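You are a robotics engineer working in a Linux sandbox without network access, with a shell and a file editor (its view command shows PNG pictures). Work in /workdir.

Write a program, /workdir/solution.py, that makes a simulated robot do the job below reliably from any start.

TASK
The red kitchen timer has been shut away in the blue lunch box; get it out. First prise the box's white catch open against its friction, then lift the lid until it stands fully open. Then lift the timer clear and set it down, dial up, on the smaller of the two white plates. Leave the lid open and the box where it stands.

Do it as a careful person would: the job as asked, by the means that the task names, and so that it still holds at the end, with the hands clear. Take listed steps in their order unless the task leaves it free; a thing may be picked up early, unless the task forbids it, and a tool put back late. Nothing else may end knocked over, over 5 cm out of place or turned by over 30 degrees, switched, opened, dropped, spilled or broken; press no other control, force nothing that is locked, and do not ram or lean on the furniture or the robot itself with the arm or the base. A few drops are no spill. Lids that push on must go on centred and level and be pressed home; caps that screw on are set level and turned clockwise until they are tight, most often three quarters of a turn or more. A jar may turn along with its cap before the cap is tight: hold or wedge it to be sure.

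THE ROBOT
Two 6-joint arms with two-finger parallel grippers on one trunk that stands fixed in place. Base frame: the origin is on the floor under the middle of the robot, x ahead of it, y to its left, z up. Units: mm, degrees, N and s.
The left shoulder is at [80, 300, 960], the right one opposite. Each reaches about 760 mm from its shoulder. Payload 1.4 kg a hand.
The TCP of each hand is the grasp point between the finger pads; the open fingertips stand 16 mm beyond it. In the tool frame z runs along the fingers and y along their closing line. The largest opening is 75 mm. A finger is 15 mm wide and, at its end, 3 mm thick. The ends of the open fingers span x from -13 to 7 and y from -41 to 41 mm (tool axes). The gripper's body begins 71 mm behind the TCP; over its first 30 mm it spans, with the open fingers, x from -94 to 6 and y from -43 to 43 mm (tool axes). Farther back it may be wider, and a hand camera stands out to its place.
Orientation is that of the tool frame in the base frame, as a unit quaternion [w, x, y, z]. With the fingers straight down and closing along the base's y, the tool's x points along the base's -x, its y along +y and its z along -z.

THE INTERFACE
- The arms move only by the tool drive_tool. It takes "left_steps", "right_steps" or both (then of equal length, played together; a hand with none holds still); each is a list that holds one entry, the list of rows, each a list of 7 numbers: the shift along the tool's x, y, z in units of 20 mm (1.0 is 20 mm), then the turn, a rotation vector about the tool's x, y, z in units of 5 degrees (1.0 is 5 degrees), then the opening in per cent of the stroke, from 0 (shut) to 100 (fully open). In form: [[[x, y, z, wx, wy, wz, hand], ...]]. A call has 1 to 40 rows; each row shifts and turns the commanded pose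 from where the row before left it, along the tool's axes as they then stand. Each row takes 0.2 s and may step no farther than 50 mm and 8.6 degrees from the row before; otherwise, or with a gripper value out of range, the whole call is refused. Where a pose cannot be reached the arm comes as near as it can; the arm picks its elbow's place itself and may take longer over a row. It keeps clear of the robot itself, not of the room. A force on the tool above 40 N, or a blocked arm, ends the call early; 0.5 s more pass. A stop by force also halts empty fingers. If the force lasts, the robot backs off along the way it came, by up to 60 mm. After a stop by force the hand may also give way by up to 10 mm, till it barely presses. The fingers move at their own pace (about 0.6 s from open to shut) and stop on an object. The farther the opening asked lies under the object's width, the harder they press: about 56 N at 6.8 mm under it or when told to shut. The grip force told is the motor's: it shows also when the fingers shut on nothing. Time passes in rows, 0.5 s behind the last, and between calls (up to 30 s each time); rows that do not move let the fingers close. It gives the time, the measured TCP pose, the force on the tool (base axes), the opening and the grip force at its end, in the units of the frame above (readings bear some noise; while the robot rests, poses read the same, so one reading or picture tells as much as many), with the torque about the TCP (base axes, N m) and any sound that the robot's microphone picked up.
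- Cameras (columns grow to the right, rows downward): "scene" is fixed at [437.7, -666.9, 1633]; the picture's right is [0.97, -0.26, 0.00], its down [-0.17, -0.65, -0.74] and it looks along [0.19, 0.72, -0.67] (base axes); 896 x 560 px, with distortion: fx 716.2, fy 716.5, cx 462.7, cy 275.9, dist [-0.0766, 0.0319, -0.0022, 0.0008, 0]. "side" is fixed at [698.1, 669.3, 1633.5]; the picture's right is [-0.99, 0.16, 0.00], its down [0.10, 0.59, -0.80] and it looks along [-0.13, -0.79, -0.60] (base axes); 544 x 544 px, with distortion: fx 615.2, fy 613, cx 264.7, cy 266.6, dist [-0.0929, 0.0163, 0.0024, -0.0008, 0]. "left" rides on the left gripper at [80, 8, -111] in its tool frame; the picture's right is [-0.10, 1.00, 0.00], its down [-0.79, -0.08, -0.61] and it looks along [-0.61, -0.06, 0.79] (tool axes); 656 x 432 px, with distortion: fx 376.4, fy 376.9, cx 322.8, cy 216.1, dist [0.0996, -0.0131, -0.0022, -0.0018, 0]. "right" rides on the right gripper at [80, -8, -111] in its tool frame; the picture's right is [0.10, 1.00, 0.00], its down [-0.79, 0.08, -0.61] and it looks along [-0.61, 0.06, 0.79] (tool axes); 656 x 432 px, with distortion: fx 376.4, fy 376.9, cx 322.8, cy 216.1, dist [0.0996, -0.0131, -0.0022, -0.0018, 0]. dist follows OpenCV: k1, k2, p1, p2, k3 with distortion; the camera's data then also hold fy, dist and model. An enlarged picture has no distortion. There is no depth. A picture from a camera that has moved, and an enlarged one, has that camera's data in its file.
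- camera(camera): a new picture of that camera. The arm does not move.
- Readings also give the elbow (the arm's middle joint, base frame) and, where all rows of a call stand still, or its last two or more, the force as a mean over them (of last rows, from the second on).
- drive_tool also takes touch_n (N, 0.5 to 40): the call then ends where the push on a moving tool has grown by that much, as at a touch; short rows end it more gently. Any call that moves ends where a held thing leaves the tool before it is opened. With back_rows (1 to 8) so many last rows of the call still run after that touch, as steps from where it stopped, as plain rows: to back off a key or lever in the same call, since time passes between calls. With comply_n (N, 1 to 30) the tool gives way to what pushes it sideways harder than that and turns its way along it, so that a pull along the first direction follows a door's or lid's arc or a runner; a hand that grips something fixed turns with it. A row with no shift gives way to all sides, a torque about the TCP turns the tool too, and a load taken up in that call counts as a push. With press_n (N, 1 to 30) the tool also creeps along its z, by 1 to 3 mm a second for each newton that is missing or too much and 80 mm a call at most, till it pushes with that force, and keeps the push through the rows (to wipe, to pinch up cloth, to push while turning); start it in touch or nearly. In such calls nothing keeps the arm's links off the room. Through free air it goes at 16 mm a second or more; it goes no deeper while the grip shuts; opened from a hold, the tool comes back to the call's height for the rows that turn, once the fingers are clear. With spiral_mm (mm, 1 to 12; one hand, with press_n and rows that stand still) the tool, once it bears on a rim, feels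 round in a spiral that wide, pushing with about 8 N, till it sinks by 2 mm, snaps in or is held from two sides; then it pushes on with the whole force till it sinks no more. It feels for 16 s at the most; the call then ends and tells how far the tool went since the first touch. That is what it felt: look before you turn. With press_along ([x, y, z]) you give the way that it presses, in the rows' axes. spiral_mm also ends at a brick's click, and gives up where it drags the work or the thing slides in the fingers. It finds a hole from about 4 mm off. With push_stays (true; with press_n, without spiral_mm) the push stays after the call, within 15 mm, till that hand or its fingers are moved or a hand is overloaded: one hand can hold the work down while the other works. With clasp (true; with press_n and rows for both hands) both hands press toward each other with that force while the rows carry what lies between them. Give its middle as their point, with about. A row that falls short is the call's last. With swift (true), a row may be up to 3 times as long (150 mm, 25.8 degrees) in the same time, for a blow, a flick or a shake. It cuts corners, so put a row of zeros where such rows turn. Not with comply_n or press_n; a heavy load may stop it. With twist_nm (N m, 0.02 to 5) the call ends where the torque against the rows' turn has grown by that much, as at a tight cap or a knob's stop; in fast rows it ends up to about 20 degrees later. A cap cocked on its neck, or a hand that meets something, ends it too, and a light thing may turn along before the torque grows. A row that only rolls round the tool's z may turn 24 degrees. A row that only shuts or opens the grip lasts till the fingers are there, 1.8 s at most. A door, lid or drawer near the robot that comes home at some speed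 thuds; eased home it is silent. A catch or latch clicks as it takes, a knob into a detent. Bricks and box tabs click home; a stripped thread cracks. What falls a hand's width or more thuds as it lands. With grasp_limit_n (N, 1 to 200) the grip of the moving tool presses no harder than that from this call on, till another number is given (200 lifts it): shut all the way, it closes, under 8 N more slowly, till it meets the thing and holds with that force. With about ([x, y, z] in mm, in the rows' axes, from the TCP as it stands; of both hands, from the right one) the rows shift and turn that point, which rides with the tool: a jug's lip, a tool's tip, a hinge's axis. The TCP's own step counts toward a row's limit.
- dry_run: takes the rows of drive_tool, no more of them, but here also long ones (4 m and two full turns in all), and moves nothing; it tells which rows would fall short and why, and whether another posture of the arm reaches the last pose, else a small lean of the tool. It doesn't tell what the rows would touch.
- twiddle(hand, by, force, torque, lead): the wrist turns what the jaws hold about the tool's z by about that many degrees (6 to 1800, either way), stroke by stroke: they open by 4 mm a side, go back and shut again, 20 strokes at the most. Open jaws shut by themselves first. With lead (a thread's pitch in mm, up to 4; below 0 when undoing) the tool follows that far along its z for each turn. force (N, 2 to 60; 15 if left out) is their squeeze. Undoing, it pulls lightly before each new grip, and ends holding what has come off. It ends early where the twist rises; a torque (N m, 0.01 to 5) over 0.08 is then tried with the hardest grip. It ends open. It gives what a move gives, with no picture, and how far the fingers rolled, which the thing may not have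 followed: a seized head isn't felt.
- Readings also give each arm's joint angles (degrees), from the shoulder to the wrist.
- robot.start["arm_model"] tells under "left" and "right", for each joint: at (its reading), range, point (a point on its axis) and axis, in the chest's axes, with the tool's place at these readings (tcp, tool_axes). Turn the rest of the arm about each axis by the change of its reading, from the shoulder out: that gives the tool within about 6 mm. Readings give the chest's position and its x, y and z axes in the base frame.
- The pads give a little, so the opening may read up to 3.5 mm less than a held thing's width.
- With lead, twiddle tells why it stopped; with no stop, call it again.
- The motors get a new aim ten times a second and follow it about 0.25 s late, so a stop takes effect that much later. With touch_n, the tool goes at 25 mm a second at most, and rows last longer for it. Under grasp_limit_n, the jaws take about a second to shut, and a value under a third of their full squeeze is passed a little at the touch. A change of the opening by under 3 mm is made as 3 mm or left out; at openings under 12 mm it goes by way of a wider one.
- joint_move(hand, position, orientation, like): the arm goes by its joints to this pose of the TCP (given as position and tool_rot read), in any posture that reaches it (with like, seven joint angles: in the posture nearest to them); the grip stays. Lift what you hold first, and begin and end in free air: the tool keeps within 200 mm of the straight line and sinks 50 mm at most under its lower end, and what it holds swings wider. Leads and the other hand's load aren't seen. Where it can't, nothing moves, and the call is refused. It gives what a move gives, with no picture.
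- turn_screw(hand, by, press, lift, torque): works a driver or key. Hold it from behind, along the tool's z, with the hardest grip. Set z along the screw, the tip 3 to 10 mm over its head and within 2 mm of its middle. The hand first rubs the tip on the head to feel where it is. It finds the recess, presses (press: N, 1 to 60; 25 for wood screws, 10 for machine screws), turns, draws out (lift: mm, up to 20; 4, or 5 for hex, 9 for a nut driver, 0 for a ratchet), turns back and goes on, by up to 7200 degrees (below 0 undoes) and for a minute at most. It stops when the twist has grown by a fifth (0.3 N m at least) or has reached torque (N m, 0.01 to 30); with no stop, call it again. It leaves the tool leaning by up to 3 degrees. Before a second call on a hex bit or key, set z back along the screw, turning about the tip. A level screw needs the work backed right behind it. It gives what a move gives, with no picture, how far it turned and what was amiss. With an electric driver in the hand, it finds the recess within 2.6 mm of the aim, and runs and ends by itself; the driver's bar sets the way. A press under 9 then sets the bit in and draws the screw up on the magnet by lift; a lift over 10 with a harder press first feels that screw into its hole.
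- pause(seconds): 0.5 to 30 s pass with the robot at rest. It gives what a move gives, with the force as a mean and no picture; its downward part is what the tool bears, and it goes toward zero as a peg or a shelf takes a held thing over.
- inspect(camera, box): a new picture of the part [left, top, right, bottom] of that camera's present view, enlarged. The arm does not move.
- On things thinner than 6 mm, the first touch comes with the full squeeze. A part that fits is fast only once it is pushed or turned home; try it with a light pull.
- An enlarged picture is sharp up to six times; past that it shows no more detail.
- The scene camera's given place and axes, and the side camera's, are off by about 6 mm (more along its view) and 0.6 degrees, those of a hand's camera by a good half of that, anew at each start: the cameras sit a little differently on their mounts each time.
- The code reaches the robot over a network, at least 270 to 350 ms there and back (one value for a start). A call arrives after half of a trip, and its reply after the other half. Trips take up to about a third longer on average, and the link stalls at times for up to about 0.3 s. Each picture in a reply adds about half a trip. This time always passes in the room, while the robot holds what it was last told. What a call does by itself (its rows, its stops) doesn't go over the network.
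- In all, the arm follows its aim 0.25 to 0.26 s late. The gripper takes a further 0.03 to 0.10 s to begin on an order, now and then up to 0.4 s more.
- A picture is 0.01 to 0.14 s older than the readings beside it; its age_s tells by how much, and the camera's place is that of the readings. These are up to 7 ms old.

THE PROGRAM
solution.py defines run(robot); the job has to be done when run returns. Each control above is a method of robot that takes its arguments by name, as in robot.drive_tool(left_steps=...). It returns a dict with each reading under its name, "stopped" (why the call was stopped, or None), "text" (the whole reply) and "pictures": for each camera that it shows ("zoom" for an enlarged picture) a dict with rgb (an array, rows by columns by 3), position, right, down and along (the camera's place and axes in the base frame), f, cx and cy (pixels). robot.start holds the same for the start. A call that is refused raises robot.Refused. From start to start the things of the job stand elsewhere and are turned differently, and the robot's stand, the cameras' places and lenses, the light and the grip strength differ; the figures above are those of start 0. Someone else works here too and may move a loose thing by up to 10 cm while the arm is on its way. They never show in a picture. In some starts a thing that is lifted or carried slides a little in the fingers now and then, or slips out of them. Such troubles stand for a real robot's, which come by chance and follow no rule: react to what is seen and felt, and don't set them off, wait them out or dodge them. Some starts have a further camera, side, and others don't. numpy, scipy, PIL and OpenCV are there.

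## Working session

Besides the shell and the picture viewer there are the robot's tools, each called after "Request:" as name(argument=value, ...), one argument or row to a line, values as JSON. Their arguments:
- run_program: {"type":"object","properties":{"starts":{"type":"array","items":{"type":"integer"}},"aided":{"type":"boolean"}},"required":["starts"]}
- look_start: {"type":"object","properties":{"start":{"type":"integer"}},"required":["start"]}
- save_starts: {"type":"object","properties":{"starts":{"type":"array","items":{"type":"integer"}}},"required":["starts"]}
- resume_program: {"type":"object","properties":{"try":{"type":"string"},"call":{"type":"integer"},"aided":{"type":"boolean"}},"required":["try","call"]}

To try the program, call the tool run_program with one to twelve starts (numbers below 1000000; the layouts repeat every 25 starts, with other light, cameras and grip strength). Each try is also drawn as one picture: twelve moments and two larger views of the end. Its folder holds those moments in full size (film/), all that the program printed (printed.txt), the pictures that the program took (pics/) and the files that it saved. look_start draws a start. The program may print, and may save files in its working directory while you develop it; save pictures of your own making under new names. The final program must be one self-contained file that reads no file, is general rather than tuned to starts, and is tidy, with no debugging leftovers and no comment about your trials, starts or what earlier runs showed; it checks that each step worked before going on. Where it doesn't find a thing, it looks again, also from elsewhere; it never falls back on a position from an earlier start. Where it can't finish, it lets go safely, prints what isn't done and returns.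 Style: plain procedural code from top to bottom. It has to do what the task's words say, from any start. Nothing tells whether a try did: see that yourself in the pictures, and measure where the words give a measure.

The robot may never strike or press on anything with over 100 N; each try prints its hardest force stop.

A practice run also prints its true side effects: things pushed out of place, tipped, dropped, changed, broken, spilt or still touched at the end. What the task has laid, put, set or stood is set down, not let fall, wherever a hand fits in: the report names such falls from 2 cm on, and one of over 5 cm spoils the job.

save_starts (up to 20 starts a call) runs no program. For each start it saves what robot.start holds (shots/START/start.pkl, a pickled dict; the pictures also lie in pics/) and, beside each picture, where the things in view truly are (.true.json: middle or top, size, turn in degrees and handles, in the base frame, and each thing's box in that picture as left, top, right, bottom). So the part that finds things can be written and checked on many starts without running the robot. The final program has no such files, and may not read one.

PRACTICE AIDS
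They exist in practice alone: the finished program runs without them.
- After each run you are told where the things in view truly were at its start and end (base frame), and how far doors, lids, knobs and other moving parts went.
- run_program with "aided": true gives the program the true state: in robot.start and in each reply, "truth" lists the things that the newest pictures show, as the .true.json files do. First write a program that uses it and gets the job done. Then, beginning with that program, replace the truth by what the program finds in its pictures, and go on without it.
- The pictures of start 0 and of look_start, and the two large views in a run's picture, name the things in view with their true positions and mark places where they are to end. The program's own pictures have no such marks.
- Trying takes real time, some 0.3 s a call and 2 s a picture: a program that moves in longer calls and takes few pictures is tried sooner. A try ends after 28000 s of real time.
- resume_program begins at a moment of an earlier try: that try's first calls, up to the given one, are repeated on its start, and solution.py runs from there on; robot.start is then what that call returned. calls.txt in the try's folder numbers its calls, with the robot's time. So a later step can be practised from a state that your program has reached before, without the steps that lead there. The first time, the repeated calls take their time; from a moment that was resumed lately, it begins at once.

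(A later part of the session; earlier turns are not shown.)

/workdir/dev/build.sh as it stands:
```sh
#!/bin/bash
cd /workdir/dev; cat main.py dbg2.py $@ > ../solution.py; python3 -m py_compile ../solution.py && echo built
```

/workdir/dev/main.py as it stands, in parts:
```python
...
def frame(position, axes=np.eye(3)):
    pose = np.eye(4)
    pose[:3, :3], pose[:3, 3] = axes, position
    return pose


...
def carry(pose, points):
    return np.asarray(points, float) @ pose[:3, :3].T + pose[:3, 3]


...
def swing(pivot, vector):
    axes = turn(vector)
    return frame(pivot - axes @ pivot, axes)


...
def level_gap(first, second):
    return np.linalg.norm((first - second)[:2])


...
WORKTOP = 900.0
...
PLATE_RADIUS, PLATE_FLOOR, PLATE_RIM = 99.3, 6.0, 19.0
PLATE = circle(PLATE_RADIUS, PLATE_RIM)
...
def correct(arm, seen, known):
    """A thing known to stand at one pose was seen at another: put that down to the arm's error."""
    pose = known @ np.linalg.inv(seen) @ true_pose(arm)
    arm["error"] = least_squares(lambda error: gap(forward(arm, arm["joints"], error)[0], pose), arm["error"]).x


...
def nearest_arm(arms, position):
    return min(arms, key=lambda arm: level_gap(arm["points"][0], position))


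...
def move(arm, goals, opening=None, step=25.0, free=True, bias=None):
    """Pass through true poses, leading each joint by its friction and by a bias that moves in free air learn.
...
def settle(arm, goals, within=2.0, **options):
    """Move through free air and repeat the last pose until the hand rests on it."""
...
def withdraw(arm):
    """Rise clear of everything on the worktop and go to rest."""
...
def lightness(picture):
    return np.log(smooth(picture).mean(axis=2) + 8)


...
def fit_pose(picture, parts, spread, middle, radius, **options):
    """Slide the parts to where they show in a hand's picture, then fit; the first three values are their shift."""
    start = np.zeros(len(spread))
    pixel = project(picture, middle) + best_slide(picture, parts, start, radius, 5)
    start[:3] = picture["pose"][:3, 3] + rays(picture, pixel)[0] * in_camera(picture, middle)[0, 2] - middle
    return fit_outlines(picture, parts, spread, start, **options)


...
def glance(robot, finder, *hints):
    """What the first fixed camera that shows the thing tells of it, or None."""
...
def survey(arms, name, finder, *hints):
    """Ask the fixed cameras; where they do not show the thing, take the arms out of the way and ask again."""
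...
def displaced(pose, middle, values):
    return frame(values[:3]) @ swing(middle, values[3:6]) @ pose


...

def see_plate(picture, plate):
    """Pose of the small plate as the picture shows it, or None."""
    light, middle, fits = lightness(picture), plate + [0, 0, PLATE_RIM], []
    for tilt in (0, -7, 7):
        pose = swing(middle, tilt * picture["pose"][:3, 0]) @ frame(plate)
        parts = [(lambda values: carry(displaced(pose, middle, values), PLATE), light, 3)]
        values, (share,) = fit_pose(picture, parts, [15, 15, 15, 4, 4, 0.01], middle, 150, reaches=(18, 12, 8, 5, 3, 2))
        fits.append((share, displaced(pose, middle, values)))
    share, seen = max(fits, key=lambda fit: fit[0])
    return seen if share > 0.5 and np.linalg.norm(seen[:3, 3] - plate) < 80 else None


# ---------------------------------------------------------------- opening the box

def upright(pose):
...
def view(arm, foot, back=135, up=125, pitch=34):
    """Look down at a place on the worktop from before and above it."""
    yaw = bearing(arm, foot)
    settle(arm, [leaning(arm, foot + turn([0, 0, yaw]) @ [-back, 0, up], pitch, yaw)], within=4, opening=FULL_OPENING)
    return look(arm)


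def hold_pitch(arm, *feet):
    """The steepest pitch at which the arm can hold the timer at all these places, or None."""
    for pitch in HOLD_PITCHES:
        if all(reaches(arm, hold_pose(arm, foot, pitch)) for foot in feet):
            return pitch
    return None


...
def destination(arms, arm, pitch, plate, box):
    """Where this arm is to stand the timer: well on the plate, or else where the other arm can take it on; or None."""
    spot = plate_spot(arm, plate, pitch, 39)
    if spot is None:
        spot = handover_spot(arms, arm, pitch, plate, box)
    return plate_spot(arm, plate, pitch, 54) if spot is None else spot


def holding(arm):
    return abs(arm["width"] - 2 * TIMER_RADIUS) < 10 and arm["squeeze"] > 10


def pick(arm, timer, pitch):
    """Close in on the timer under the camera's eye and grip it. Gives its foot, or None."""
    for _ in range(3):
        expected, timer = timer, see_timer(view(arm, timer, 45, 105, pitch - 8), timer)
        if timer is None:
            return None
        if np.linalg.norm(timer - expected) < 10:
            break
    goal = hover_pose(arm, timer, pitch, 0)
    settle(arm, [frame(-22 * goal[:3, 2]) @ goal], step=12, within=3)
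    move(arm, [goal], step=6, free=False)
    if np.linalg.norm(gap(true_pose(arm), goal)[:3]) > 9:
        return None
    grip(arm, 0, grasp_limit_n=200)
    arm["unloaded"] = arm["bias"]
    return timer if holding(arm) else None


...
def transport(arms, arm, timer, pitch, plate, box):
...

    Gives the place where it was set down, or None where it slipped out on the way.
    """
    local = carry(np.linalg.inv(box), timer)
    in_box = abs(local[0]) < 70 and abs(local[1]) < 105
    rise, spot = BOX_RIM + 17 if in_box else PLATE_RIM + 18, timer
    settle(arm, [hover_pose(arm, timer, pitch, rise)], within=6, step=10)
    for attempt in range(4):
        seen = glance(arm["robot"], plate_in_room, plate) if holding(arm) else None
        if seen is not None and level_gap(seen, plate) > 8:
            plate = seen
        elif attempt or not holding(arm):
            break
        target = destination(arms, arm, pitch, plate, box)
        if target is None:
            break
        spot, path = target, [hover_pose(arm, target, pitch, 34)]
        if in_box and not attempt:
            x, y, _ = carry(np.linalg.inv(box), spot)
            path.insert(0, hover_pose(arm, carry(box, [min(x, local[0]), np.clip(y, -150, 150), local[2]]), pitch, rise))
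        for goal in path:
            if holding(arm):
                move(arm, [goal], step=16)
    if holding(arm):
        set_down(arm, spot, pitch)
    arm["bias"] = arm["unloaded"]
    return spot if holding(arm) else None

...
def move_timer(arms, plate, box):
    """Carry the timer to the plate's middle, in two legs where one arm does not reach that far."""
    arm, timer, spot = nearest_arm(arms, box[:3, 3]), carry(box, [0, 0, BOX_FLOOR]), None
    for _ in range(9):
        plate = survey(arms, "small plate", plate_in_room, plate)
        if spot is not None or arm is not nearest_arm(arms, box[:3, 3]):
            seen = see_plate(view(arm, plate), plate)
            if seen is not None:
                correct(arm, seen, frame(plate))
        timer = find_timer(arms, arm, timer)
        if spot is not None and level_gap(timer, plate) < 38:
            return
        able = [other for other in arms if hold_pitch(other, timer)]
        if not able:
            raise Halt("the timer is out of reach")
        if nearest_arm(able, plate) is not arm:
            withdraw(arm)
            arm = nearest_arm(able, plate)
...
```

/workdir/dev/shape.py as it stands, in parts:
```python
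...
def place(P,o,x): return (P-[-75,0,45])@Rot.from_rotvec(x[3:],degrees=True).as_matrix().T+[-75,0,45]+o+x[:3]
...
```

Request:
run_program(
  starts=[12,13,14,15,16,17],
  aided=true,
)

```text
start 12: the program ran to its end; ended at 136 s after 75 calls; force stops 0; side effects: none; picture: runs/016_start12/film.png
truly, at the start (base frame, mm): lunch box catch middle [544.0, -170.0, 944.0], turned to 0.0 degrees (shut 0.0, open 70.0); lunch box lid middle [617.0, -170.0, 967.0], turned to -0.0 degrees (shut 0.0, open 105.0); crumby side plate middle [566.0, 95.0, 910.0], turned 175.0 degrees; lunch box middle [620.0, -170.0, 921.0], turned -90.0 degrees; cutlery unit drawer middle [748.0, -130.0, 777.0], slid to 0.0 (shut 0.0, open 565.0); used mug middle [785.0, -425.0, 947.0], turned 110.0 degrees
truly, at the end (base frame, mm): lunch box lid middle [740.0, -169.0, 1010.0], turned to 105.0 degrees (shut 0.0, open 105.0); kitchen timer middle [573.0, 98.0, 923.0], turned -62.0 degrees; crumby side plate middle [566.0, 95.0, 910.0], turned 175.0 degrees; dial middle [573.0, 98.0, 954.0], turned to 0.0 degrees (shut 0.0, open 355.0); lunch box middle [628.0, -171.0, 921.0], turned -89.0 degrees; used mug middle [785.0, -425.0, 947.0], turned 110.0 degrees
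truly, parts that move: lunch box catch turns from 0 (shut) to 70 (open) degrees: 0 at the start, 0 to 69 on the way, 69 at the end; lunch box lid turns from 0 (shut) to 105 (open) degrees: -0 at the start, -0 to 105 on the way, 105 at the end; cutlery unit drawer slides from 0 (shut) to 565 (open) mm: 0 at the start, 0 to 0 on the way, 0 at the end; dial turns from 0 (shut) to 355 (open) degrees: 0 at the start, 0 to 0 on the way, 0 at the end
Done: the lunch box stands open and the timer is on the small plate.

start 13: the program ran to its end; ended at 125 s after 70 calls; force stops 0; side effects: none; picture: runs/016_start13/film.png
truly, at the start (base frame, mm): lunch box catch middle [544.0, -220.0, 944.0], turned to 0.0 degrees (shut 0.0, open 70.0); lunch box lid middle [617.0, -220.0, 967.0], turned to -0.0 degrees (shut 0.0, open 105.0); crumby side plate middle [579.0, 21.0, 910.0], turned 170.0 degrees; lunch box middle [620.0, -220.0, 921.0], turned -90.0 degrees; cutlery unit drawer middle [748.0, -180.0, 777.0], slid to 0.0 (shut 0.0, open 565.0); used mug middle [785.0, -475.0, 947.0], turned 110.0 degrees
truly, at the end (base frame, mm): lunch box catch middle [542.0, -221.0, 931.0], turned to 68.4 degrees (shut 0.0, open 70.0); lunch box lid middle [740.0, -220.0, 1010.0], turned to 105.0 degrees (shut 0.0, open 105.0); kitchen timer middle [586.0, 18.0, 923.0], turned -67.0 degrees; crumby side plate middle [579.0, 21.0, 910.0], turned 170.0 degrees; lunch box middle [628.0, -221.0, 921.0], turned -90.0 degrees; dial middle [586.0, 18.0, 954.0], turned to 0.0 degrees (shut 0.0, open 355.0); cutlery unit drawer middle [748.0, -180.0, 777.0], slid to 0.0 (shut 0.0, open 565.0); used mug middle [785.0, -475.0, 947.0], turned 110.0 degrees
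truly, parts that move: lunch box catch turns from 0 (shut) to 70 (open) degrees: 0 at the start, 0 to 68.4 on the way, 68.4 at the end; lunch box lid turns from 0 (shut) to 105 (open) degrees: -0 at the start, -0 to 105 on the way, 105 at the end; cutlery unit drawer slides from 0 (shut) to 565 (open) mm: 0 at the start, 0 to 0 on the way, 0 at the end; dial turns from 0 (shut) to 355 (open) degrees: 0 at the start, 0 to 0 on the way, 0 at the end
Done: the lunch box stands open and the timer is on the small plate.

start 14: the program ran to its end; ended at 139 s after 80 calls; force stops 0; side effects: none; picture: runs/016_start14/film.png
truly, at the start (base frame, mm): lunch box catch middle [594.0, -120.0, 944.0], turned to 0.0 degrees (shut 0.0, open 70.0); lunch box lid middle [667.0, -120.0, 967.0], turned to -0.0 degrees (shut 0.0, open 105.0); crumby side plate middle [616.0, 150.0, 910.0], turned 168.0 degrees; lunch box middle [670.0, -120.0, 921.0], turned -90.0 degrees
truly, at the end (base frame, mm): lunch box catch middle [591.0, -120.0, 931.0], turned to 69.3 degrees (shut 0.0, open 70.0); lunch box lid middle [789.0, -118.0, 1010.0], turned to 105.0 degrees (shut 0.0, open 105.0); kitchen timer middle [590.0, 140.0, 923.0], turned -67.0 degrees; crumby side plate middle [616.0, 150.0, 910.0], turned 167.0 degrees; dial middle [590.0, 140.0, 954.0], turned to 0.0 degrees (shut 0.0, open 355.0); lunch box middle [677.0, -119.0, 921.0], turned -89.0 degrees
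truly, parts that move: lunch box catch turns from 0 (shut) to 70 (open) degrees: 0 at the start, 0 to 69.3 on the way, 69.3 at the end; lunch box lid turns from 0 (shut) to 105 (open) degrees: -0 at the start, -0 to 105 on the way, 105 at the end; cutlery unit drawer slides from 0 (shut) to 565 (open) mm: 0 at the start, 0 to 0 on the way, 0 at the end; dial turns from 0 (shut) to 355 (open) degrees: 0 at the start, 0 to 0 on the way, 0 at the end
Done: the lunch box stands open and the timer is on the small plate.

start 15: the program ran to its end; ended at 139 s after 80 calls; force stops 0; side effects: none; picture: runs/016_start15/film.png
truly, at the start (base frame, mm): lunch box catch middle [594.0, -120.0, 944.0], turned to 0.0 degrees (shut 0.0, open 70.0); lunch box lid middle [667.0, -120.0, 967.0], turned to -0.0 degrees (shut 0.0, open 105.0); crumby side plate middle [624.0, 152.0, 910.0], turned -85.0 degrees; lunch box middle [670.0, -120.0, 921.0], turned -90.0 degrees
truly, at the end (base frame, mm): lunch box catch middle [587.0, -122.0, 931.0], turned to 69.8 degrees (shut 0.0, open 70.0); lunch box lid middle [785.0, -119.0, 1010.0], turned to 105.0 degrees (shut 0.0, open 105.0); kitchen timer middle [596.0, 137.0, 923.0], turned -66.0 degrees; crumby side plate middle [624.0, 152.0, 910.0], turned -85.0 degrees; dial middle [596.0, 137.0, 954.0], turned to 0.0 degrees (shut 0.0, open 355.0); lunch box middle [673.0, -121.0, 921.0], turned -89.0 degrees
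truly, parts that move: lunch box catch turns from 0 (shut) to 70 (open) degrees: 0 at the start, 0 to 69.8 on the way, 69.8 at the end; lunch box lid turns from 0 (shut) to 105 (open) degrees: -0 at the start, -0 to 105 on the way, 105 at the end; cutlery unit drawer slides from 0 (shut) to 565 (open) mm: 0 at the start, 0 to 0 on the way, 0 at the end; dial turns from 0 (shut) to 355 (open) degrees: 0 at the start, 0 to 0 on the way, 0 at the end
Done: the lunch box stands open and the timer is on the small plate.

start 16: the program ran to its end; ended at 130 s after 68 calls; force stops 0; side effects: none; picture: runs/016_start16/film.png
truly, at the start (base frame, mm): lunch box catch middle [544.0, -120.0, 944.0], turned to 0.0 degrees (shut 0.0, open 70.0); lunch box lid middle [617.0, -120.0, 967.0], turned to -0.0 degrees (shut 0.0, open 105.0); crumby side plate middle [610.0, 118.0, 910.0], turned 87.0 degrees; lunch box middle [620.0, -120.0, 921.0], turned -90.0 degrees; used mug middle [785.0, -375.0, 947.0], turned 110.0 degrees; cutlery unit drawer middle [748.0, -80.0, 777.0], slid to 0.0 (shut 0.0, open 565.0)
truly, at the end (base frame, mm): lunch box catch middle [538.0, -122.0, 931.0], turned to 70.0 degrees (shut 0.0, open 70.0); lunch box lid middle [736.0, -119.0, 1010.0], turned to 105.0 degrees (shut 0.0, open 105.0); kitchen timer middle [603.0, 109.0, 923.0], turned -69.0 degrees; crumby side plate middle [610.0, 118.0, 910.0], turned 87.0 degrees; dial middle [603.0, 109.0, 954.0], turned to 0.0 degrees (shut 0.0, open 355.0); lunch box middle [624.0, -121.0, 921.0], turned -89.0 degrees; used mug middle [785.0, -375.0, 947.0], turned 110.0 degrees
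truly, parts that move: lunch box catch turns from 0 (shut) to 70 (open) degrees: 0 at the start, 0 to 70 on the way, 70 at the end; lunch box lid turns from 0 (shut) to 105 (open) degrees: -0 at the start, -0 to 105 on the way, 105 at the end; cutlery unit drawer slides from 0 (shut) to 565 (open) mm: 0 at the start, 0 to 0 on the way, 0 at the end; dial turns from 0 (shut) to 355 (open) degrees: 0 at the start, 0 to 0 on the way, 0 at the end
Done: the lunch box stands open and the timer is on the small plate.

start 17: the program ran to its end; ended at 129 s after 73 calls; force stops 0; side effects: none; picture: runs/016_start17/film.png
truly, at the start (base frame, mm): lunch box catch middle [544.0, -170.0, 944.0], turned to 0.0 degrees (shut 0.0, open 70.0); lunch box lid middle [617.0, -170.0, 967.0], turned to -0.0 degrees (shut 0.0, open 105.0); crumby side plate middle [588.0, 75.0, 910.0], turned -75.0 degrees; lunch box middle [620.0, -170.0, 921.0], turned -90.0 degrees; cutlery unit drawer middle [748.0, -130.0, 777.0], slid to 0.0 (shut 0.0, open 565.0); used mug middle [785.0, -425.0, 947.0], turned 110.0 degrees
truly, at the end (base frame, mm): lunch box catch middle [538.0, -172.0, 931.0], turned to 68.2 degrees (shut 0.0, open 70.0); lunch box lid middle [735.0, -169.0, 1010.0], turned to 105.0 degrees (shut 0.0, open 105.0); kitchen timer middle [589.0, 91.0, 923.0], turned -66.0 degrees; crumby side plate middle [588.0, 75.0, 910.0], turned -75.0 degrees; lunch box middle [623.0, -171.0, 921.0], turned -89.0 degrees; dial middle [589.0, 91.0, 954.0], turned to 0.2 degrees (shut 0.0, open 355.0); used mug middle [785.0, -425.0, 947.0], turned 110.0 degrees; cutlery unit drawer middle [748.0, -130.0, 777.0], slid to 0.0 (shut 0.0, open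 565.0)
truly, parts that move: lunch box catch turns from 0 (shut) to 70 (open) degrees: 0 at the start, 0 to 68.2 on the way, 68.2 at the end; lunch box lid turns from 0 (shut) to 105 (open) degrees: -0 at the start, -0 to 105 on the way, 105 at the end; cutlery unit drawer slides from 0 (shut) to 565 (open) mm: 0 at the start, 0 to 0 on the way, 0 at the end; dial turns from 0 (shut) to 355 (open) degrees: 0 at the start, 0 to 0.2 on the way, 0.2 at the end
Done: the lunch box stands open and the timer is on the small plate.
```

```bash
cd /workdir/dev; python3 - <<'E'
s=open('main.py').read()
old=s[s.index('def see_plate('):s.index('# ---------------------------------------------------------------- opening the box')]
s=s.replace(old,'''def see_plate(picture, plate):
    """Pose of the small plate as the picture shows it, or None. Several tilts of the hand are tried."""
    light, under_camera, fits = lightness(picture), np.r_[picture["pose"][:2, 3], WORKTOP], []
    for tilt in (0, -4, 4, -8, 8, -12, 12):
        pose = swing(under_camera, tilt * picture["pose"][:3, 0]) @ frame(plate)
        middle = carry(pose, [0, 0, PLATE_RIM])
        parts = [(lambda values: carry(displaced(pose, middle, values), PLATE), light, 3)]
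        values, (share,) = fit_pose(picture, parts, [15, 15, 15, 4, 4, 0.01], middle, 44, reaches=(18, 12, 8, 5, 3, 2))
        fits.append((share, displaced(pose, middle, values)))
    share, seen = max(fits, key=lambda fit: fit[0])
    return seen if share > 0.6 and np.linalg.norm(seen[:3, 3] - plate) < 80 else None


''')
open('main.py','w').write(s)
E
python3 t14.py see_plate '015*' '010*' '016*'; grep -h -E "see_timer|shift|drift" ../runs/016_start12/dbg.txt ../runs/016_start15/dbg.txt| cut -c1-70 | paste - -
```

```text
010_start1 l65 0.80 [ -1.6   9.2 -16.    1.    3.8   0.2] 0 0 0 0 0 F 0 0 0.6s
010_start7 l74 0.88 [-2.6 -6.3  7.2 -1.4 -1.1  0. ] 0 0 0 0 12 0 0 0 0.4s
015_start10 r64 0.87 [-0.4 -2.   1.3  0.3  0.3  0.5] 0 0 0 0 0 0 0 0 0.6s
015_start11 r74 0.89 [ 6.7 -1.3  4.8  0.1 -0.9  0.3] 0 0 0 0 0 0 0 0 0.6s
015_start3 r70 0.87 [ 9.3 -4.7  4.2 -0.6 -0.8  0.3] 0 0 0 0 0 0 0 0 0.6s
015_start7 r93 0.84 [ 7.7 -0.7  2.7  1.2  0.3  0.3] 1 1 1 2 1 F 0 2 0.4s
015_start7 l105 0.92 [-14.8  -4.9   7.2  -1.5  -1.1   0.6] F 0 0 0 0 0 0 0 0.5s
015_start7 l135 0.77 [ 1.3  2.3  0.8 -0.1 -0.2 -0. ] 0 0 0 0 F 0 F 0 0.5s
015_start9 r67 0.89 [ 7.1 -3.8  4.4  1.3 -0.3 -0. ] 0 0 0 0 0 0 0 0 0.5s
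016_start12 r70 0.89 [-2.7  0.9  2.7  0.1 -0.2 -0.5] 0 0 0 0 0 0 0 0 0.4s
016_start13 r65 0.87 [ 0.4  2.6  2.3  0.2 -0.3 -0. ] 0 0 0 0 0 0 0 0 0.5s
016_start14 r74 0.81 [ 3.2 -8.7  3.6  0.5 -0.1  0.3] 0 F 0 0 0 F 0 F 0.5s
016_start15 r74 0.87 [21.1  8.7  2.9  0.7 -0.2 -0. ] 0 0 0 0 0 0 0 0 0.4s
016_start16 r63 0.80 [ 1.6  1.2  2.1  0.6 -0.   0.2] 0 0 0 0 0 0 0 0 0.5s
016_start17 r68 0.87 [ 4.5 -9.7  3.5  0.8 -0.6 -0.2] F 0 0 0 0 0 0 0 0.4s
    shift [ 43.5  -5.4 -18.    7.5  -1.   -2.2]	    shift [ 57.9  -4.8 -11.9  10.6  -2.1  -1.4]
    shift [ 53.5  -4.6 -14.    9.7  -1.6  -1.8]	    shift [ 56.7  -4.6 -11.6  10.4  -1.9  -1.5]
lifted, drift -2.7	 45 see_timer ok [-6.3 -5.5  1.5] [100] [ 638.5 -174.7  905.5] 
 48 see_timer ok [ 3.4  1.2 -0.4] [99] [ 642.  -173.5  905.1] 	    shift [ 61.4  -5.7 -13.4  10.6  -2.2  -1.8]
 73 see_timer ok [ 5.7  2.7 -1.4] [100] [589.6  98.1 904.6] 	    shift [ 2.9  8.1 -7.3 -4.1 -0.  -4.2]
    shift [14.1  8.9  1.3 -1.6 -0.8 -3.6]	    shift [11.   8.8 -0.  -2.3 -0.5 -3.8]
    shift [13.5  9.   1.9 -1.7 -0.7 -3.6]	lifted, drift -0.2
 44 see_timer ok [-1.8 -3.2  1.9] [100] [ 688.6 -116.2  905.9] 	 47 see_timer ok [ 1.4  0.8 -1. ] [99] [ 690.  -115.4  904.9] 
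    shift [-6.2  4.1  2.  -1.1 -0.4 -3.9]	 78 see_timer ok [-13.3  -3.4   0.6] [97] [595.2 133.5 906.6] 
```

```bash
cd /workdir/dev; grep -v -E "see_shut|shift" ../runs/015_start7/dbg.txt | cut -c1-150 | sed -n 10,40p; awk '$1>=52 && $1<=58' ../runs/015_start7/moves.txt | cut -c1-200
```

```text
 42 see_open_box ok [ 6.1  3.7 -1.7  0.2 -1.3  1.   4. ] [48 58  6] 109 c=70 l=105 box=[677, -120, 921, -90] tim=[676, -120, 921, -90] pl=[701, 172, 9
 44 glance plate_in_room side [704.7 173.1 900. ] [ 4.7 -0.9  1. ] [100]
 47 see_timer ok [-7.8 -4.1 -0.3] [100] [ 684.4 -123.5  903.7] 
dest right 58 [623.2  41.8 900. ] off 155
 51 see_timer ok [0.8 1.1 0.2] [97] [ 685.2 -122.4  903.9] 
 56 grip 75.0 -> 74.9 [ 686.3 -122.7  950.5] p53 y16 F [-6.7, -1.9, -0.4]
 58 glance plate_in_room scene [717.3 171.5 900. ] [ 1.3 -6.5  1. ] [78]
 62 see_timer ok [-0.3  2.6 -0.8] [100] [ 684.1 -120.9  902.9] 
dest right 58 [623.2  46.8 900. ] off 156
 65 see_timer ok [0.5 1.4 0.9] [93] [ 684.6 -119.6  903.9] 
 68 grip 0 -> 61.2 [ 685.9 -119.3  939.9] p52 y16 F [1.9, 1.6, 1.9]
 73 glance plate_in_room scene [717.4 171.7 900. ] [  1.4 -10.3   1. ] [71]
dest right 52 [623.2  46.8 900. ] off 156
 77 glance plate_in_room side [704.7 173.1 900. ] [ 4.7 -0.9  1. ] [100]
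dest right 52 [623.2  41.7 900. ] off 155
 80 glance plate_in_room side [704.7 173.1 900. ] [ 4.7 -0.9  1. ] [100]
 84 grip 75.0 -> 74.9 [625.1  44.  935.3] p52 y31 F [-7.2, -3.1, -1.1]
 87 glance plate_in_room side [704.7 173.1 900. ] [ 4.7 -0.9  1. ] [100]
 93 see_plate ok [ 8.1 -0.6  2.6  1.2  0.3  0. ] [84] [712.7 172.8 902.6] c=70 l=105 box=[677, -120, 921, -90] tim=[619, 47, 917, -74] pl=[701, 172, 9
 97 see_timer ok [ 1.   7.3 -5.7] [100] [624.2  49.1 894.3] 
calibrate left True [-3.2  1.9  0.3] [60 61]
102 glance plate_in_room scene [717.1 171.9 900. ] [-2.9 -6.1  1. ] [91]
105 see_plate ok [-15.2  -4.4   7.2  -1.5  -1.1   0. ] [91] [702.3 167.1 907.2] c=70 l=105 box=[677, -120, 921, -90] tim=[619, 47, 917, -74] pl=[701, 
109 see_timer ok [12.5 -0.4  4.5] [96] [636.7  48.6 898.8] 
dest left 58 [717.1 171.9 906. ] off 0
113 see_timer ok [-0.1  2.1  1.4] [90] [636.6  50.8 900.3] 
118 grip 0 -> 60.8 [638.2  50.6 944.5] p50 y-23 F [-1.7, 0.8, 0.7]
122 glance plate_in_room side [704.7 173.1 900. ] [ 4.7 -0.9  1. ] [100]
dest left 49 [704.7 173.1 906. ] off 0
124 glance plate_in_room scene [716.6 171.2 900. ] [0.6 5.2 1. ] [86]
dest left 49 [716.6 171.2 906. ] off 0
 52 r goal [ 668.5 -127.1  954.5] p52 y16 miss [ 3.7 -0.6  4.5 -0.5  0.2  0.1] bias [-0.   0.5 -0.8  0.3 -0.2 -0. ] q [16.7 48.4 54.  26.9 92.2 -1.3] F [-0.3, -0.4, 1.2] w 74.9
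 53 r goal [ 668.5 -127.1  954.5] p52 y16 miss [ 0.2 -0.7 -9.1 -0.3  0.6 -0. ] bias [ 0.   0.  -1.   0.6 -0.2  0. ] q [16.7 47.8 57.8 24.2 92.  -1.1] F [6.0, 2.2, -0.4] w 74.9
 54 r goal [ 668.5 -127.1  954.5] p52 y16 miss [ 0.9 -1.2 -2.6 -0.2  0.6  0. ] bias [ 0.2 -0.7  0.  -0.3 -0.1  0.1] q [16.6 47.8 56.5 25.3 91.8 -1. ] F [-7.9, -1.7, -4.5] w 74.9
 55 r goal [ 685.2 -122.4  940.9] p52 y16 miss [ 1.  -0.3  9.5  0.3 -0.8  0. ] bias [ 0.2 -0.7  0.  -0.3 -0.1  0.1] q [16.6 52.2 49.8 26.1 91.9 -1. ] F [-7.1, -2.6, -1.3] w 74.9
 57 r goal [ 636.5 -136.9  989.7] p53 y16 miss [ 0.8 -1.1  3.9  0.3 -0.7 -0. ] bias [ 0.3 -0.3 -0.3  0.2  0.   0.1] q [16.6 35.9 68.7 22.8 91.8 -1. ] F [11.2, 3.2, 2.6] w 74.9
```

```bash
cd /workdir/dev; python3 - <<'E'
s=open('main.py').read()
def rep(a,b):
    global s
    assert s.count(a)==1,(s.count(a),a); s=s.replace(a,b)
rep('''    settle(arm, [frame(-22 * goal[:3, 2]) @ goal], step=12, within=3)
    move(arm, [goal], step=6, free=False)
''','''    settle(arm, [frame(-22 * goal[:3, 2]) @ goal, goal], step=10, within=3)
''')
rep('''def hold_pitch(arm, *feet):''','''def follow_plate(robot, plate):
    """The plate's new place where the fixed cameras show that it has moved, by more than they differ; else the old one."""
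    seen = glance(robot, plate_in_room, plate)
    return seen if seen is not None and level_gap(seen, plate) > 20 else plate


def sight_plate(arms, arm, plate):
    """Look at the plate with the hand's camera and correct the arm by it. Gives the plate's present place."""
    for stance in ((135, 125, 34), (135, 125, 34), (175, 140, 26)):
        picture = view(arm, plate, *stance)
        plate = follow_plate(arm["robot"], plate)
        seen = see_plate(picture, plate)
        if seen is not None and level_gap(seen[:3, 3], plate) < 38:
            correct(arm, seen, frame(plate))
            break
        withdraw(arm)
        plate = survey(arms, "small plate", plate_in_room, plate)
    return plate


def hold_pitch(arm, *feet):''')
rep('''        seen = glance(arm["robot"], plate_in_room, plate) if holding(arm) else None
        if seen is not None and level_gap(seen, plate) > 8:
            plate = seen
        elif attempt or not holding(arm):
            break
        target = destination(arms, arm, pitch, plate, box)
        if target is None:
            break
''','''        before, plate = plate, follow_plate(arm["robot"], plate)
        target = destination(arms, arm, pitch, plate, box)
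        if target is None or not holding(arm) or attempt and plate is before:
            break
''')
rep('''        plate = survey(arms, "small plate", plate_in_room, plate)
        if spot is not None or arm is not nearest_arm(arms, box[:3, 3]):
            seen = see_plate(view(arm, plate), plate)
            if seen is not None:
                correct(arm, seen, frame(plate))
''','''        plate = sight_plate(arms, arm, plate)
''')
rep("np.clip(y, -150, 150)","np.clip(y, -158, 158)")
open('main.py','w').write(s)
E
./build.sh
cat > sm.py <<'E'
import glob,sys,re
for d in sorted(sum([glob.glob('../runs/'+a) for a in sys.argv[1:]],[])):
    T=open(d+'/dbg.txt').read(); o=[]
    for l in T.split('\n'):
        m=re.match(r'\s*(\d+) grip (\S+) -> (\S+)',l)
        if m: o.append('g%.0f'%float(m[3]))
        elif 'FAIL' in l or 'False' in l: o.append('FAIL:'+' '.join(l.split()[:2]))
        elif '!!' in l: o.append('STOP'+l.split()[2])
        elif '~~' in l: o.append('~'+l[10:60])
        elif l.startswith('dest'): o.append(l.split()[1][0]+l.split()[2]+':'+l.split()[-1])
        elif l.startswith('lifted'): o.append('lid%s'%l.split()[-1])
    e=[l for l in T.split('\n') if 'shift' in l]
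    print(d[8:],' '.join(o),e[3][10:] if len(e)>3 else '')
E
```

```text
built
```

Request:
run_program(
  starts=[18,19,25,26,27,28,29,30,31,32,33,34],
  aided=true,
)

```text
start 18: the program ran to its end; ended at 136 s after 76 calls; force stops 0; side effects: none; picture: runs/017_start18/film.png
truly, at the start (base frame, mm): lunch box catch middle [544.0, -120.0, 944.0], turned to 0.0 degrees (shut 0.0, open 70.0); lunch box lid middle [617.0, -120.0, 967.0], turned to -0.0 degrees (shut 0.0, open 105.0); crumby side plate middle [595.0, 116.0, 910.0], turned -78.0 degrees; lunch box middle [620.0, -120.0, 921.0], turned -90.0 degrees; used mug middle [785.0, -375.0, 947.0], turned 110.0 degrees; cutlery unit drawer middle [748.0, -80.0, 777.0], slid to 0.0 (shut 0.0, open 565.0)
truly, at the end (base frame, mm): lunch box catch middle [540.0, -121.0, 931.0], turned to 70.0 degrees (shut 0.0, open 70.0); lunch box lid middle [737.0, -118.0, 1010.0], turned to 105.0 degrees (shut 0.0, open 105.0); kitchen timer middle [596.0, 100.0, 923.0], turned -71.0 degrees; crumby side plate middle [595.0, 116.0, 910.0], turned -78.0 degrees; dial middle [596.0, 100.0, 954.0], turned to -0.0 degrees (shut 0.0, open 355.0); lunch box middle [625.0, -120.0, 921.0], turned -89.0 degrees; used mug middle [785.0, -375.0, 947.0], turned 110.0 degrees
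truly, parts that move: lunch box catch turns from 0 (shut) to 70 (open) degrees: 0 at the start, 0 to 70 on the way, 70 at the end; lunch box lid turns from 0 (shut) to 105 (open) degrees: -0 at the start, -0 to 105 on the way, 105 at the end; cutlery unit drawer slides from 0 (shut) to 565 (open) mm: 0 at the start, 0 to 0 on the way, 0 at the end; dial turns from 0 (shut) to 355 (open) degrees: 0 at the start, 0 to 0 on the way, -0 at the end
Done: the lunch box stands open and the timer is on the small plate.

start 19: the program ran to its end; ended at 138 s after 77 calls; force stops 0; side effects: none; picture: runs/017_start19/film.png
truly, at the start (base frame, mm): lunch box catch middle [544.0, -120.0, 944.0], turned to 0.0 degrees (shut 0.0, open 70.0); lunch box lid middle [617.0, -120.0, 967.0], turned to -0.0 degrees (shut 0.0, open 105.0); crumby side plate middle [601.0, 143.0, 910.0], turned -177.0 degrees; lunch box middle [620.0, -120.0, 921.0], turned -90.0 degrees; used mug middle [785.0, -375.0, 947.0], turned 110.0 degrees; cutlery unit drawer middle [748.0, -80.0, 777.0], slid to 0.0 (shut 0.0, open 565.0)
truly, at the end (base frame, mm): lunch box catch middle [547.0, -119.0, 931.0], turned to 70.0 degrees (shut 0.0, open 70.0); lunch box lid middle [744.0, -119.0, 1010.0], turned to 105.0 degrees (shut 0.0, open 105.0); kitchen timer middle [593.0, 140.0, 923.0], turned -68.0 degrees; crumby side plate middle [601.0, 143.0, 910.0], turned -177.0 degrees; dial middle [593.0, 140.0, 954.0], turned to 0.0 degrees (shut 0.0, open 355.0); lunch box middle [632.0, -119.0, 921.0], turned -90.0 degrees; used mug middle [785.0, -375.0, 947.0], turned 110.0 degrees
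truly, parts that move: lunch box catch turns from 0 (shut) to 70 (open) degrees: 0 at the start, 0 to 70 on the way, 70 at the end; lunch box lid turns from 0 (shut) to 105 (open) degrees: -0 at the start, -0 to 105 on the way, 105 at the end; cutlery unit drawer slides from 0 (shut) to 565 (open) mm: 0 at the start, 0 to 0 on the way, 0 at the end; dial turns from 0 (shut) to 355 (open) degrees: 0 at the start, 0 to 0.1 on the way, 0 at the end
Done: the lunch box stands open and the timer is on the small plate.

start 25: the program ran to its end; ended at 134 s after 74 calls; force stops 0; side effects: none; picture: runs/017_start25/film.png
truly, at the start (base frame, mm): lunch box catch middle [594.0, -220.0, 944.0], turned to 0.0 degrees (shut 0.0, open 70.0); lunch box lid middle [667.0, -220.0, 967.0], turned to -0.0 degrees (shut 0.0, open 105.0); crumby side plate middle [671.0, 63.0, 910.0], turned 171.0 degrees; lunch box middle [670.0, -220.0, 921.0], turned -90.0 degrees; cutlery unit drawer middle [798.0, -180.0, 777.0], slid to 0.0 (shut 0.0, open 565.0)
truly, at the end (base frame, mm): lunch box catch middle [587.0, -224.0, 931.0], turned to 69.3 degrees (shut 0.0, open 70.0); lunch box lid middle [785.0, -219.0, 1010.0], turned to 105.0 degrees (shut 0.0, open 105.0); kitchen timer middle [661.0, 57.0, 923.0], turned -65.0 degrees; crumby side plate middle [671.0, 63.0, 910.0], turned 171.0 degrees; lunch box middle [673.0, -222.0, 921.0], turned -89.0 degrees; dial middle [661.0, 57.0, 954.0], turned to 0.0 degrees (shut 0.0, open 355.0)
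truly, parts that move: lunch box catch turns from 0 (shut) to 70 (open) degrees: 0 at the start, 0 to 69.3 on the way, 69.3 at the end; lunch box lid turns from 0 (shut) to 105 (open) degrees: -0 at the start, -0 to 105 on the way, 105 at the end; cutlery unit drawer slides from 0 (shut) to 565 (open) mm: 0 at the start, 0 to 0 on the way, 0 at the end; dial turns from 0 (shut) to 355 (open) degrees: 0 at the start, 0 to 0 on the way, 0 at the end
Done: the lunch box stands open and the timer is on the small plate.

start 26: the program ran to its end; ended at 195 s after 110 calls; force stops 0; side effects: none; picture: runs/017_start26/film.png
truly, at the start (base frame, mm): lunch box catch middle [544.0, -170.0, 944.0], turned to 0.0 degrees (shut 0.0, open 70.0); lunch box lid middle [617.0, -170.0, 967.0], turned to -0.0 degrees (shut 0.0, open 105.0); crumby side plate middle [680.0, 106.0, 910.0], turned 90.0 degrees; lunch box middle [620.0, -170.0, 921.0], turned -90.0 degrees; cutlery unit drawer middle [748.0, -130.0, 777.0], slid to 0.0 (shut 0.0, open 565.0); used mug middle [785.0, -425.0, 947.0], turned 110.0 degrees
truly, at the end (base frame, mm): lunch box catch middle [543.0, -170.0, 931.0], turned to 70.0 degrees (shut 0.0, open 70.0); lunch box lid middle [740.0, -169.0, 1010.0], turned to 105.0 degrees (shut 0.0, open 105.0); kitchen timer middle [687.0, 109.0, 923.0], turned -59.0 degrees; crumby side plate middle [680.0, 106.0, 910.0], turned 90.0 degrees; lunch box middle [628.0, -170.0, 921.0], turned -90.0 degrees; dial middle [687.0, 109.0, 954.0], turned to -0.0 degrees (shut 0.0, open 355.0); used mug middle [785.0, -425.0, 947.0], turned 110.0 degrees
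truly, parts that move: lunch box catch turns from 0 (shut) to 70 (open) degrees: 0 at the start, 0 to 70 on the way, 70 at the end; lunch box lid turns from 0 (shut) to 105 (open) degrees: -0 at the start, -0 to 105 on the way, 105 at the end; cutlery unit drawer slides from 0 (shut) to 565 (open) mm: 0 at the start, 0 to 0 on the way, 0 at the end; dial turns from 0 (shut) to 355 (open) degrees: 0 at the start, 0 to 0 on the way, -0 at the end; clip jaw turns from -20 (shut) to 24 (open) degrees: -0 at the start, -0 to -0 on the way, -0 at the end
Done: the lunch box stands open and the timer is on the small plate.

start 27: the program ran to its end; ended at 135 s after 75 calls; force stops 0; side effects: none; picture: runs/017_start27/film.png
truly, at the start (base frame, mm): lunch box catch middle [594.0, -220.0, 944.0], turned to 0.0 degrees (shut 0.0, open 70.0); lunch box lid middle [667.0, -220.0, 967.0], turned to -0.0 degrees (shut 0.0, open 105.0); crumby side plate middle [639.0, 60.0, 910.0], turned -150.0 degrees; lunch box middle [670.0, -220.0, 921.0], turned -90.0 degrees; cutlery unit drawer middle [798.0, -180.0, 777.0], slid to 0.0 (shut 0.0, open 565.0)
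truly, at the end (base frame, mm): lunch box catch middle [594.0, -223.0, 931.0], turned to 69.7 degrees (shut 0.0, open 70.0); lunch box lid middle [792.0, -219.0, 1010.0], turned to 105.0 degrees (shut 0.0, open 105.0); kitchen timer middle [646.0, 67.0, 923.0], turned -64.0 degrees; crumby side plate middle [639.0, 60.0, 910.0], turned -150.0 degrees; lunch box middle [680.0, -221.0, 921.0], turned -89.0 degrees; dial middle [646.0, 67.0, 954.0], turned to 0.0 degrees (shut 0.0, open 355.0)
truly, parts that move: lunch box catch turns from 0 (shut) to 70 (open) degrees: 0 at the start, 0 to 69.7 on the way, 69.7 at the end; lunch box lid turns from 0 (shut) to 105 (open) degrees: -0 at the start, -0 to 105 on the way, 105 at the end; cutlery unit drawer slides from 0 (shut) to 565 (open) mm: 0 at the start, 0 to 0 on the way, 0 at the end; dial turns from 0 (shut) to 355 (open) degrees: 0 at the start, 0 to 0 on the way, 0 at the end
Done: the lunch box stands open and the timer is on the small plate.

start 28: the program ran to its end; ended at 139 s after 78 calls; force stops 0; side effects: none; picture: runs/017_start28/film.png
truly, at the start (base frame, mm): lunch box catch middle [594.0, -170.0, 944.0], turned to 0.0 degrees (shut 0.0, open 70.0); lunch box lid middle [667.0, -170.0, 967.0], turned to -0.0 degrees (shut 0.0, open 105.0); crumby side plate middle [665.0, 80.0, 910.0], turned -90.0 degrees; lunch box middle [670.0, -170.0, 921.0], turned -90.0 degrees; cutlery unit drawer middle [798.0, -130.0, 777.0], slid to 0.0 (shut 0.0, open 565.0)
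truly, at the end (base frame, mm): lunch box lid middle [791.0, -168.0, 1010.0], turned to 105.0 degrees (shut 0.0, open 105.0); kitchen timer middle [648.0, 75.0, 923.0], turned -68.0 degrees; crumby side plate middle [665.0, 80.0, 910.0], turned -90.0 degrees; lunch box middle [679.0, -171.0, 921.0], turned -88.0 degrees; dial middle [648.0, 75.0, 954.0], turned to 0.2 degrees (shut 0.0, open 355.0)
truly, parts that move: lunch box catch turns from 0 (shut) to 70 (open) degrees: 0 at the start, 0 to 69.4 on the way, 69.4 at the end; lunch box lid turns from 0 (shut) to 105 (open) degrees: -0 at the start, -0 to 105 on the way, 105 at the end; cutlery unit drawer slides from 0 (shut) to 565 (open) mm: 0 at the start, 0 to 0 on the way, 0 at the end; dial turns from 0 (shut) to 355 (open) degrees: 0 at the start, 0 to 0.2 on the way, 0.2 at the end
Done: the lunch box stands open and the timer is on the small plate.

start 29: the program ran to its end; ended at 130 s after 73 calls; force stops 0; side effects: none; picture: runs/017_start29/film.png
truly, at the start (base frame, mm): lunch box catch middle [544.0, -170.0, 944.0], turned to 0.0 degrees (shut 0.0, open 70.0); lunch box lid middle [617.0, -170.0, 967.0], turned to -0.0 degrees (shut 0.0, open 105.0); crumby side plate middle [593.0, 115.0, 910.0], turned -102.0 degrees; lunch box middle [620.0, -170.0, 921.0], turned -90.0 degrees; cutlery unit drawer middle [748.0, -130.0, 777.0], slid to 0.0 (shut 0.0, open 565.0); used mug middle [785.0, -425.0, 947.0], turned 110.0 degrees
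truly, at the end (base frame, mm): lunch box catch middle [542.0, -172.0, 931.0], turned to 69.9 degrees (shut 0.0, open 70.0); lunch box lid middle [739.0, -170.0, 1010.0], turned to 105.0 degrees (shut 0.0, open 105.0); kitchen timer middle [595.0, 121.0, 923.0], turned -64.0 degrees; crumby side plate middle [593.0, 115.0, 910.0], turned -102.0 degrees; lunch box middle [627.0, -171.0, 921.0], turned -89.0 degrees; dial middle [595.0, 121.0, 954.0], turned to 0.0 degrees (shut 0.0, open 355.0); used mug middle [785.0, -425.0, 947.0], turned 110.0 degrees; cutlery unit drawer middle [748.0, -130.0, 777.0], slid to 0.0 (shut 0.0, open 565.0)
truly, parts that move: lunch box catch turns from 0 (shut) to 70 (open) degrees: 0 at the start, 0 to 69.9 on the way, 69.9 at the end; lunch box lid turns from 0 (shut) to 105 (open) degrees: -0 at the start, -0 to 105 on the way, 105 at the end; cutlery unit drawer slides from 0 (shut) to 565 (open) mm: 0 at the start, 0 to 0 on the way, 0 at the end; dial turns from 0 (shut) to 355 (open) degrees: 0 at the start, 0 to 0 on the way, 0 at the end
Done: the lunch box stands open and the timer is on the small plate.

start 30: the program ran to its end; ended at 175 s after 103 calls; force stops 0; side effects: none; picture: runs/017_start30/film.png
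truly, at the start (base frame, mm): lunch box catch middle [594.0, -120.0, 944.0], turned to 0.0 degrees (shut 0.0, open 70.0); lunch box lid middle [667.0, -120.0, 967.0], turned to -0.0 degrees (shut 0.0, open 105.0); crumby side plate middle [616.0, 143.0, 910.0], turned -109.0 degrees; lunch box middle [670.0, -120.0, 921.0], turned -90.0 degrees
truly, at the end (base frame, mm): lunch box catch middle [585.0, -119.0, 931.0], turned to 70.0 degrees (shut 0.0, open 70.0); lunch box lid middle [783.0, -117.0, 1010.0], turned to 105.0 degrees (shut 0.0, open 105.0); kitchen timer middle [606.0, 133.0, 923.0], turned -55.0 degrees; crumby side plate middle [616.0, 143.0, 910.0], turned -109.0 degrees; dial middle [606.0, 133.0, 954.0], turned to 0.0 degrees (shut 0.0, open 355.0); lunch box middle [671.0, -119.0, 921.0], turned -89.0 degrees; used mug middle [835.0, -375.0, 947.0], turned 110.0 degrees
truly, parts that move: lunch box catch turns from 0 (shut) to 70 (open) degrees: 0 at the start, 0 to 70 on the way, 70 at the end; lunch box lid turns from 0 (shut) to 105 (open) degrees: -0 at the start, -0 to 105 on the way, 105 at the end; cutlery unit drawer slides from 0 (shut) to 565 (open) mm: 0 at the start, 0 to 0 on the way, 0 at the end; dial turns from 0 (shut) to 355 (open) degrees: 0 at the start, 0 to 0 on the way, 0 at the end
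Done: the lunch box stands open and the timer is on the small plate.

start 31: the program ran to its end; ended at 166 s after 94 calls; force stops 0; side effects: none; picture: runs/017_start31/film.png
truly, at the start (base frame, mm): lunch box catch middle [594.0, -170.0, 944.0], turned to 0.0 degrees (shut 0.0, open 70.0); lunch box lid middle [667.0, -170.0, 967.0], turned to -0.0 degrees (shut 0.0, open 105.0); crumby side plate middle [608.0, 83.0, 910.0], turned 7.0 degrees; lunch box middle [670.0, -170.0, 921.0], turned -90.0 degrees; cutlery unit drawer middle [798.0, -130.0, 777.0], slid to 0.0 (shut 0.0, open 565.0)
truly, at the end (base frame, mm): lunch box catch middle [594.0, -174.0, 931.0], turned to 69.9 degrees (shut 0.0, open 70.0); lunch box lid middle [792.0, -168.0, 1010.0], turned to 105.0 degrees (shut 0.0, open 105.0); kitchen timer middle [592.0, 78.0, 923.0], turned -61.0 degrees; crumby side plate middle [608.0, 83.0, 910.0], turned 7.0 degrees; dial middle [592.0, 78.0, 954.0], turned to 0.0 degrees (shut 0.0, open 355.0); lunch box middle [680.0, -171.0, 921.0], turned -88.0 degrees
truly, parts that move: lunch box catch turns from 0 (shut) to 70 (open) degrees: 0 at the start, 0 to 69.9 on the way, 69.9 at the end; lunch box lid turns from 0 (shut) to 105 (open) degrees: -0 at the start, -0 to 105 on the way, 105 at the end; cutlery unit drawer slides from 0 (shut) to 565 (open) mm: 0 at the start, 0 to 0 on the way, 0 at the end; dial turns from 0 (shut) to 355 (open) degrees: 0 at the start, 0 to 0 on the way, 0 at the end
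Done: the lunch box stands open and the timer is on the small plate.

start 32: the program ran to its end; ended at 233 s after 142 calls; force stops 0; side effects: none; picture: runs/017_start32/film.png
truly, at the start (base frame, mm): lunch box catch middle [594.0, -120.0, 944.0], turned to 0.0 degrees (shut 0.0, open 70.0); lunch box lid middle [667.0, -120.0, 967.0], turned to -0.0 degrees (shut 0.0, open 105.0); crumby side plate middle [701.0, 172.0, 910.0], turned 88.0 degrees; lunch box middle [670.0, -120.0, 921.0], turned -90.0 degrees
truly, at the end (base frame, mm): lunch box catch middle [591.0, -119.0, 931.0], turned to 70.0 degrees (shut 0.0, open 70.0); lunch box lid middle [788.0, -119.0, 1010.0], turned to 105.0 degrees (shut 0.0, open 105.0); kitchen timer middle [702.0, 172.0, 923.0], turned -61.0 degrees; crumby side plate middle [701.0, 172.0, 910.0], turned 88.0 degrees; dial middle [702.0, 172.0, 954.0], turned to 0.0 degrees (shut 0.0, open 355.0); lunch box middle [676.0, -119.0, 921.0], turned -90.0 degrees
truly, parts that move: lunch box catch turns from 0 (shut) to 70 (open) degrees: 0 at the start, 0 to 70 on the way, 70 at the end; lunch box lid turns from 0 (shut) to 105 (open) degrees: -0 at the start, -0 to 105 on the way, 105 at the end; cutlery unit drawer slides from 0 (shut) to 565 (open) mm: 0 at the start, 0 to 0 on the way, 0 at the end; dial turns from 0 (shut) to 355 (open) degrees: 0 at the start, 0 to 0.1 on the way, 0 at the end; clip jaw turns from -20 (shut) to 24 (open) degrees: -0 at the start, -0 to -0 on the way, -0 at the end
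Done: the lunch box stands open and the timer is on the small plate.

start 33: the program ran to its end; ended at 138 s after 77 calls; force stops 0; side effects: none; picture: runs/017_start33/film.png
truly, at the start (base frame, mm): lunch box catch middle [594.0, -170.0, 944.0], turned to 0.0 degrees (shut 0.0, open 70.0); lunch box lid middle [667.0, -170.0, 967.0], turned to -0.0 degrees (shut 0.0, open 105.0); crumby side plate middle [601.0, 127.0, 910.0], turned 91.0 degrees; lunch box middle [670.0, -170.0, 921.0], turned -90.0 degrees; cutlery unit drawer middle [798.0, -130.0, 777.0], slid to 0.0 (shut 0.0, open 565.0)
truly, at the end (base frame, mm): lunch box catch middle [596.0, -170.0, 931.0], turned to 70.0 degrees (shut 0.0, open 70.0); lunch box lid middle [794.0, -169.0, 1010.0], turned to 105.0 degrees (shut 0.0, open 105.0); kitchen timer middle [601.0, 134.0, 923.0], turned -63.0 degrees; crumby side plate middle [601.0, 127.0, 910.0], turned 91.0 degrees; dial middle [601.0, 134.0, 954.0], turned to 0.2 degrees (shut 0.0, open 355.0); lunch box middle [682.0, -170.0, 921.0], turned -90.0 degrees
truly, parts that move: lunch box catch turns from 0 (shut) to 70 (open) degrees: 0 at the start, 0 to 70 on the way, 70 at the end; lunch box lid turns from 0 (shut) to 105 (open) degrees: -0 at the start, -0 to 105 on the way, 105 at the end; cutlery unit drawer slides from 0 (shut) to 565 (open) mm: 0 at the start, 0 to 0 on the way, 0 at the end; dial turns from 0 (shut) to 355 (open) degrees: 0 at the start, 0 to 0.2 on the way, 0.2 at the end
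Done: the lunch box stands open and the timer is on the small plate.

start 34: the program ran to its end; ended at 142 s after 81 calls; force stops 0; side effects: none; picture: runs/017_start34/film.png
truly, at the start (base frame, mm): lunch box catch middle [594.0, -170.0, 944.0], turned to 0.0 degrees (shut 0.0, open 70.0); lunch box lid middle [667.0, -170.0, 967.0], turned to -0.0 degrees (shut 0.0, open 105.0); crumby side plate middle [632.0, 80.0, 910.0], turned -94.0 degrees; lunch box middle [670.0, -170.0, 921.0], turned -90.0 degrees; cutlery unit drawer middle [798.0, -130.0, 777.0], slid to 0.0 (shut 0.0, open 565.0)
truly, at the end (base frame, mm): lunch box catch middle [587.0, -175.0, 931.0], turned to 68.3 degrees (shut 0.0, open 70.0); lunch box lid middle [785.0, -168.0, 1010.0], turned to 105.0 degrees (shut 0.0, open 105.0); kitchen timer middle [632.0, 80.0, 923.0], turned -67.0 degrees; crumby side plate middle [632.0, 80.0, 910.0], turned -94.0 degrees; dial middle [632.0, 80.0, 954.0], turned to 0.0 degrees (shut 0.0, open 355.0); lunch box middle [673.0, -172.0, 921.0], turned -88.0 degrees
truly, parts that move: lunch box catch turns from 0 (shut) to 70 (open) degrees: 0 at the start, 0 to 68.3 on the way, 68.3 at the end; lunch box lid turns from 0 (shut) to 105 (open) degrees: -0 at the start, -0 to 105 on the way, 105 at the end; cutlery unit drawer slides from 0 (shut) to 565 (open) mm: 0 at the start, 0 to 0 on the way, 0 at the end; dial turns from 0 (shut) to 355 (open) degrees: 0 at the start, 0 to 0 on the way, 0 at the end
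Done: the lunch box stands open and the timer is on the small plate.
```

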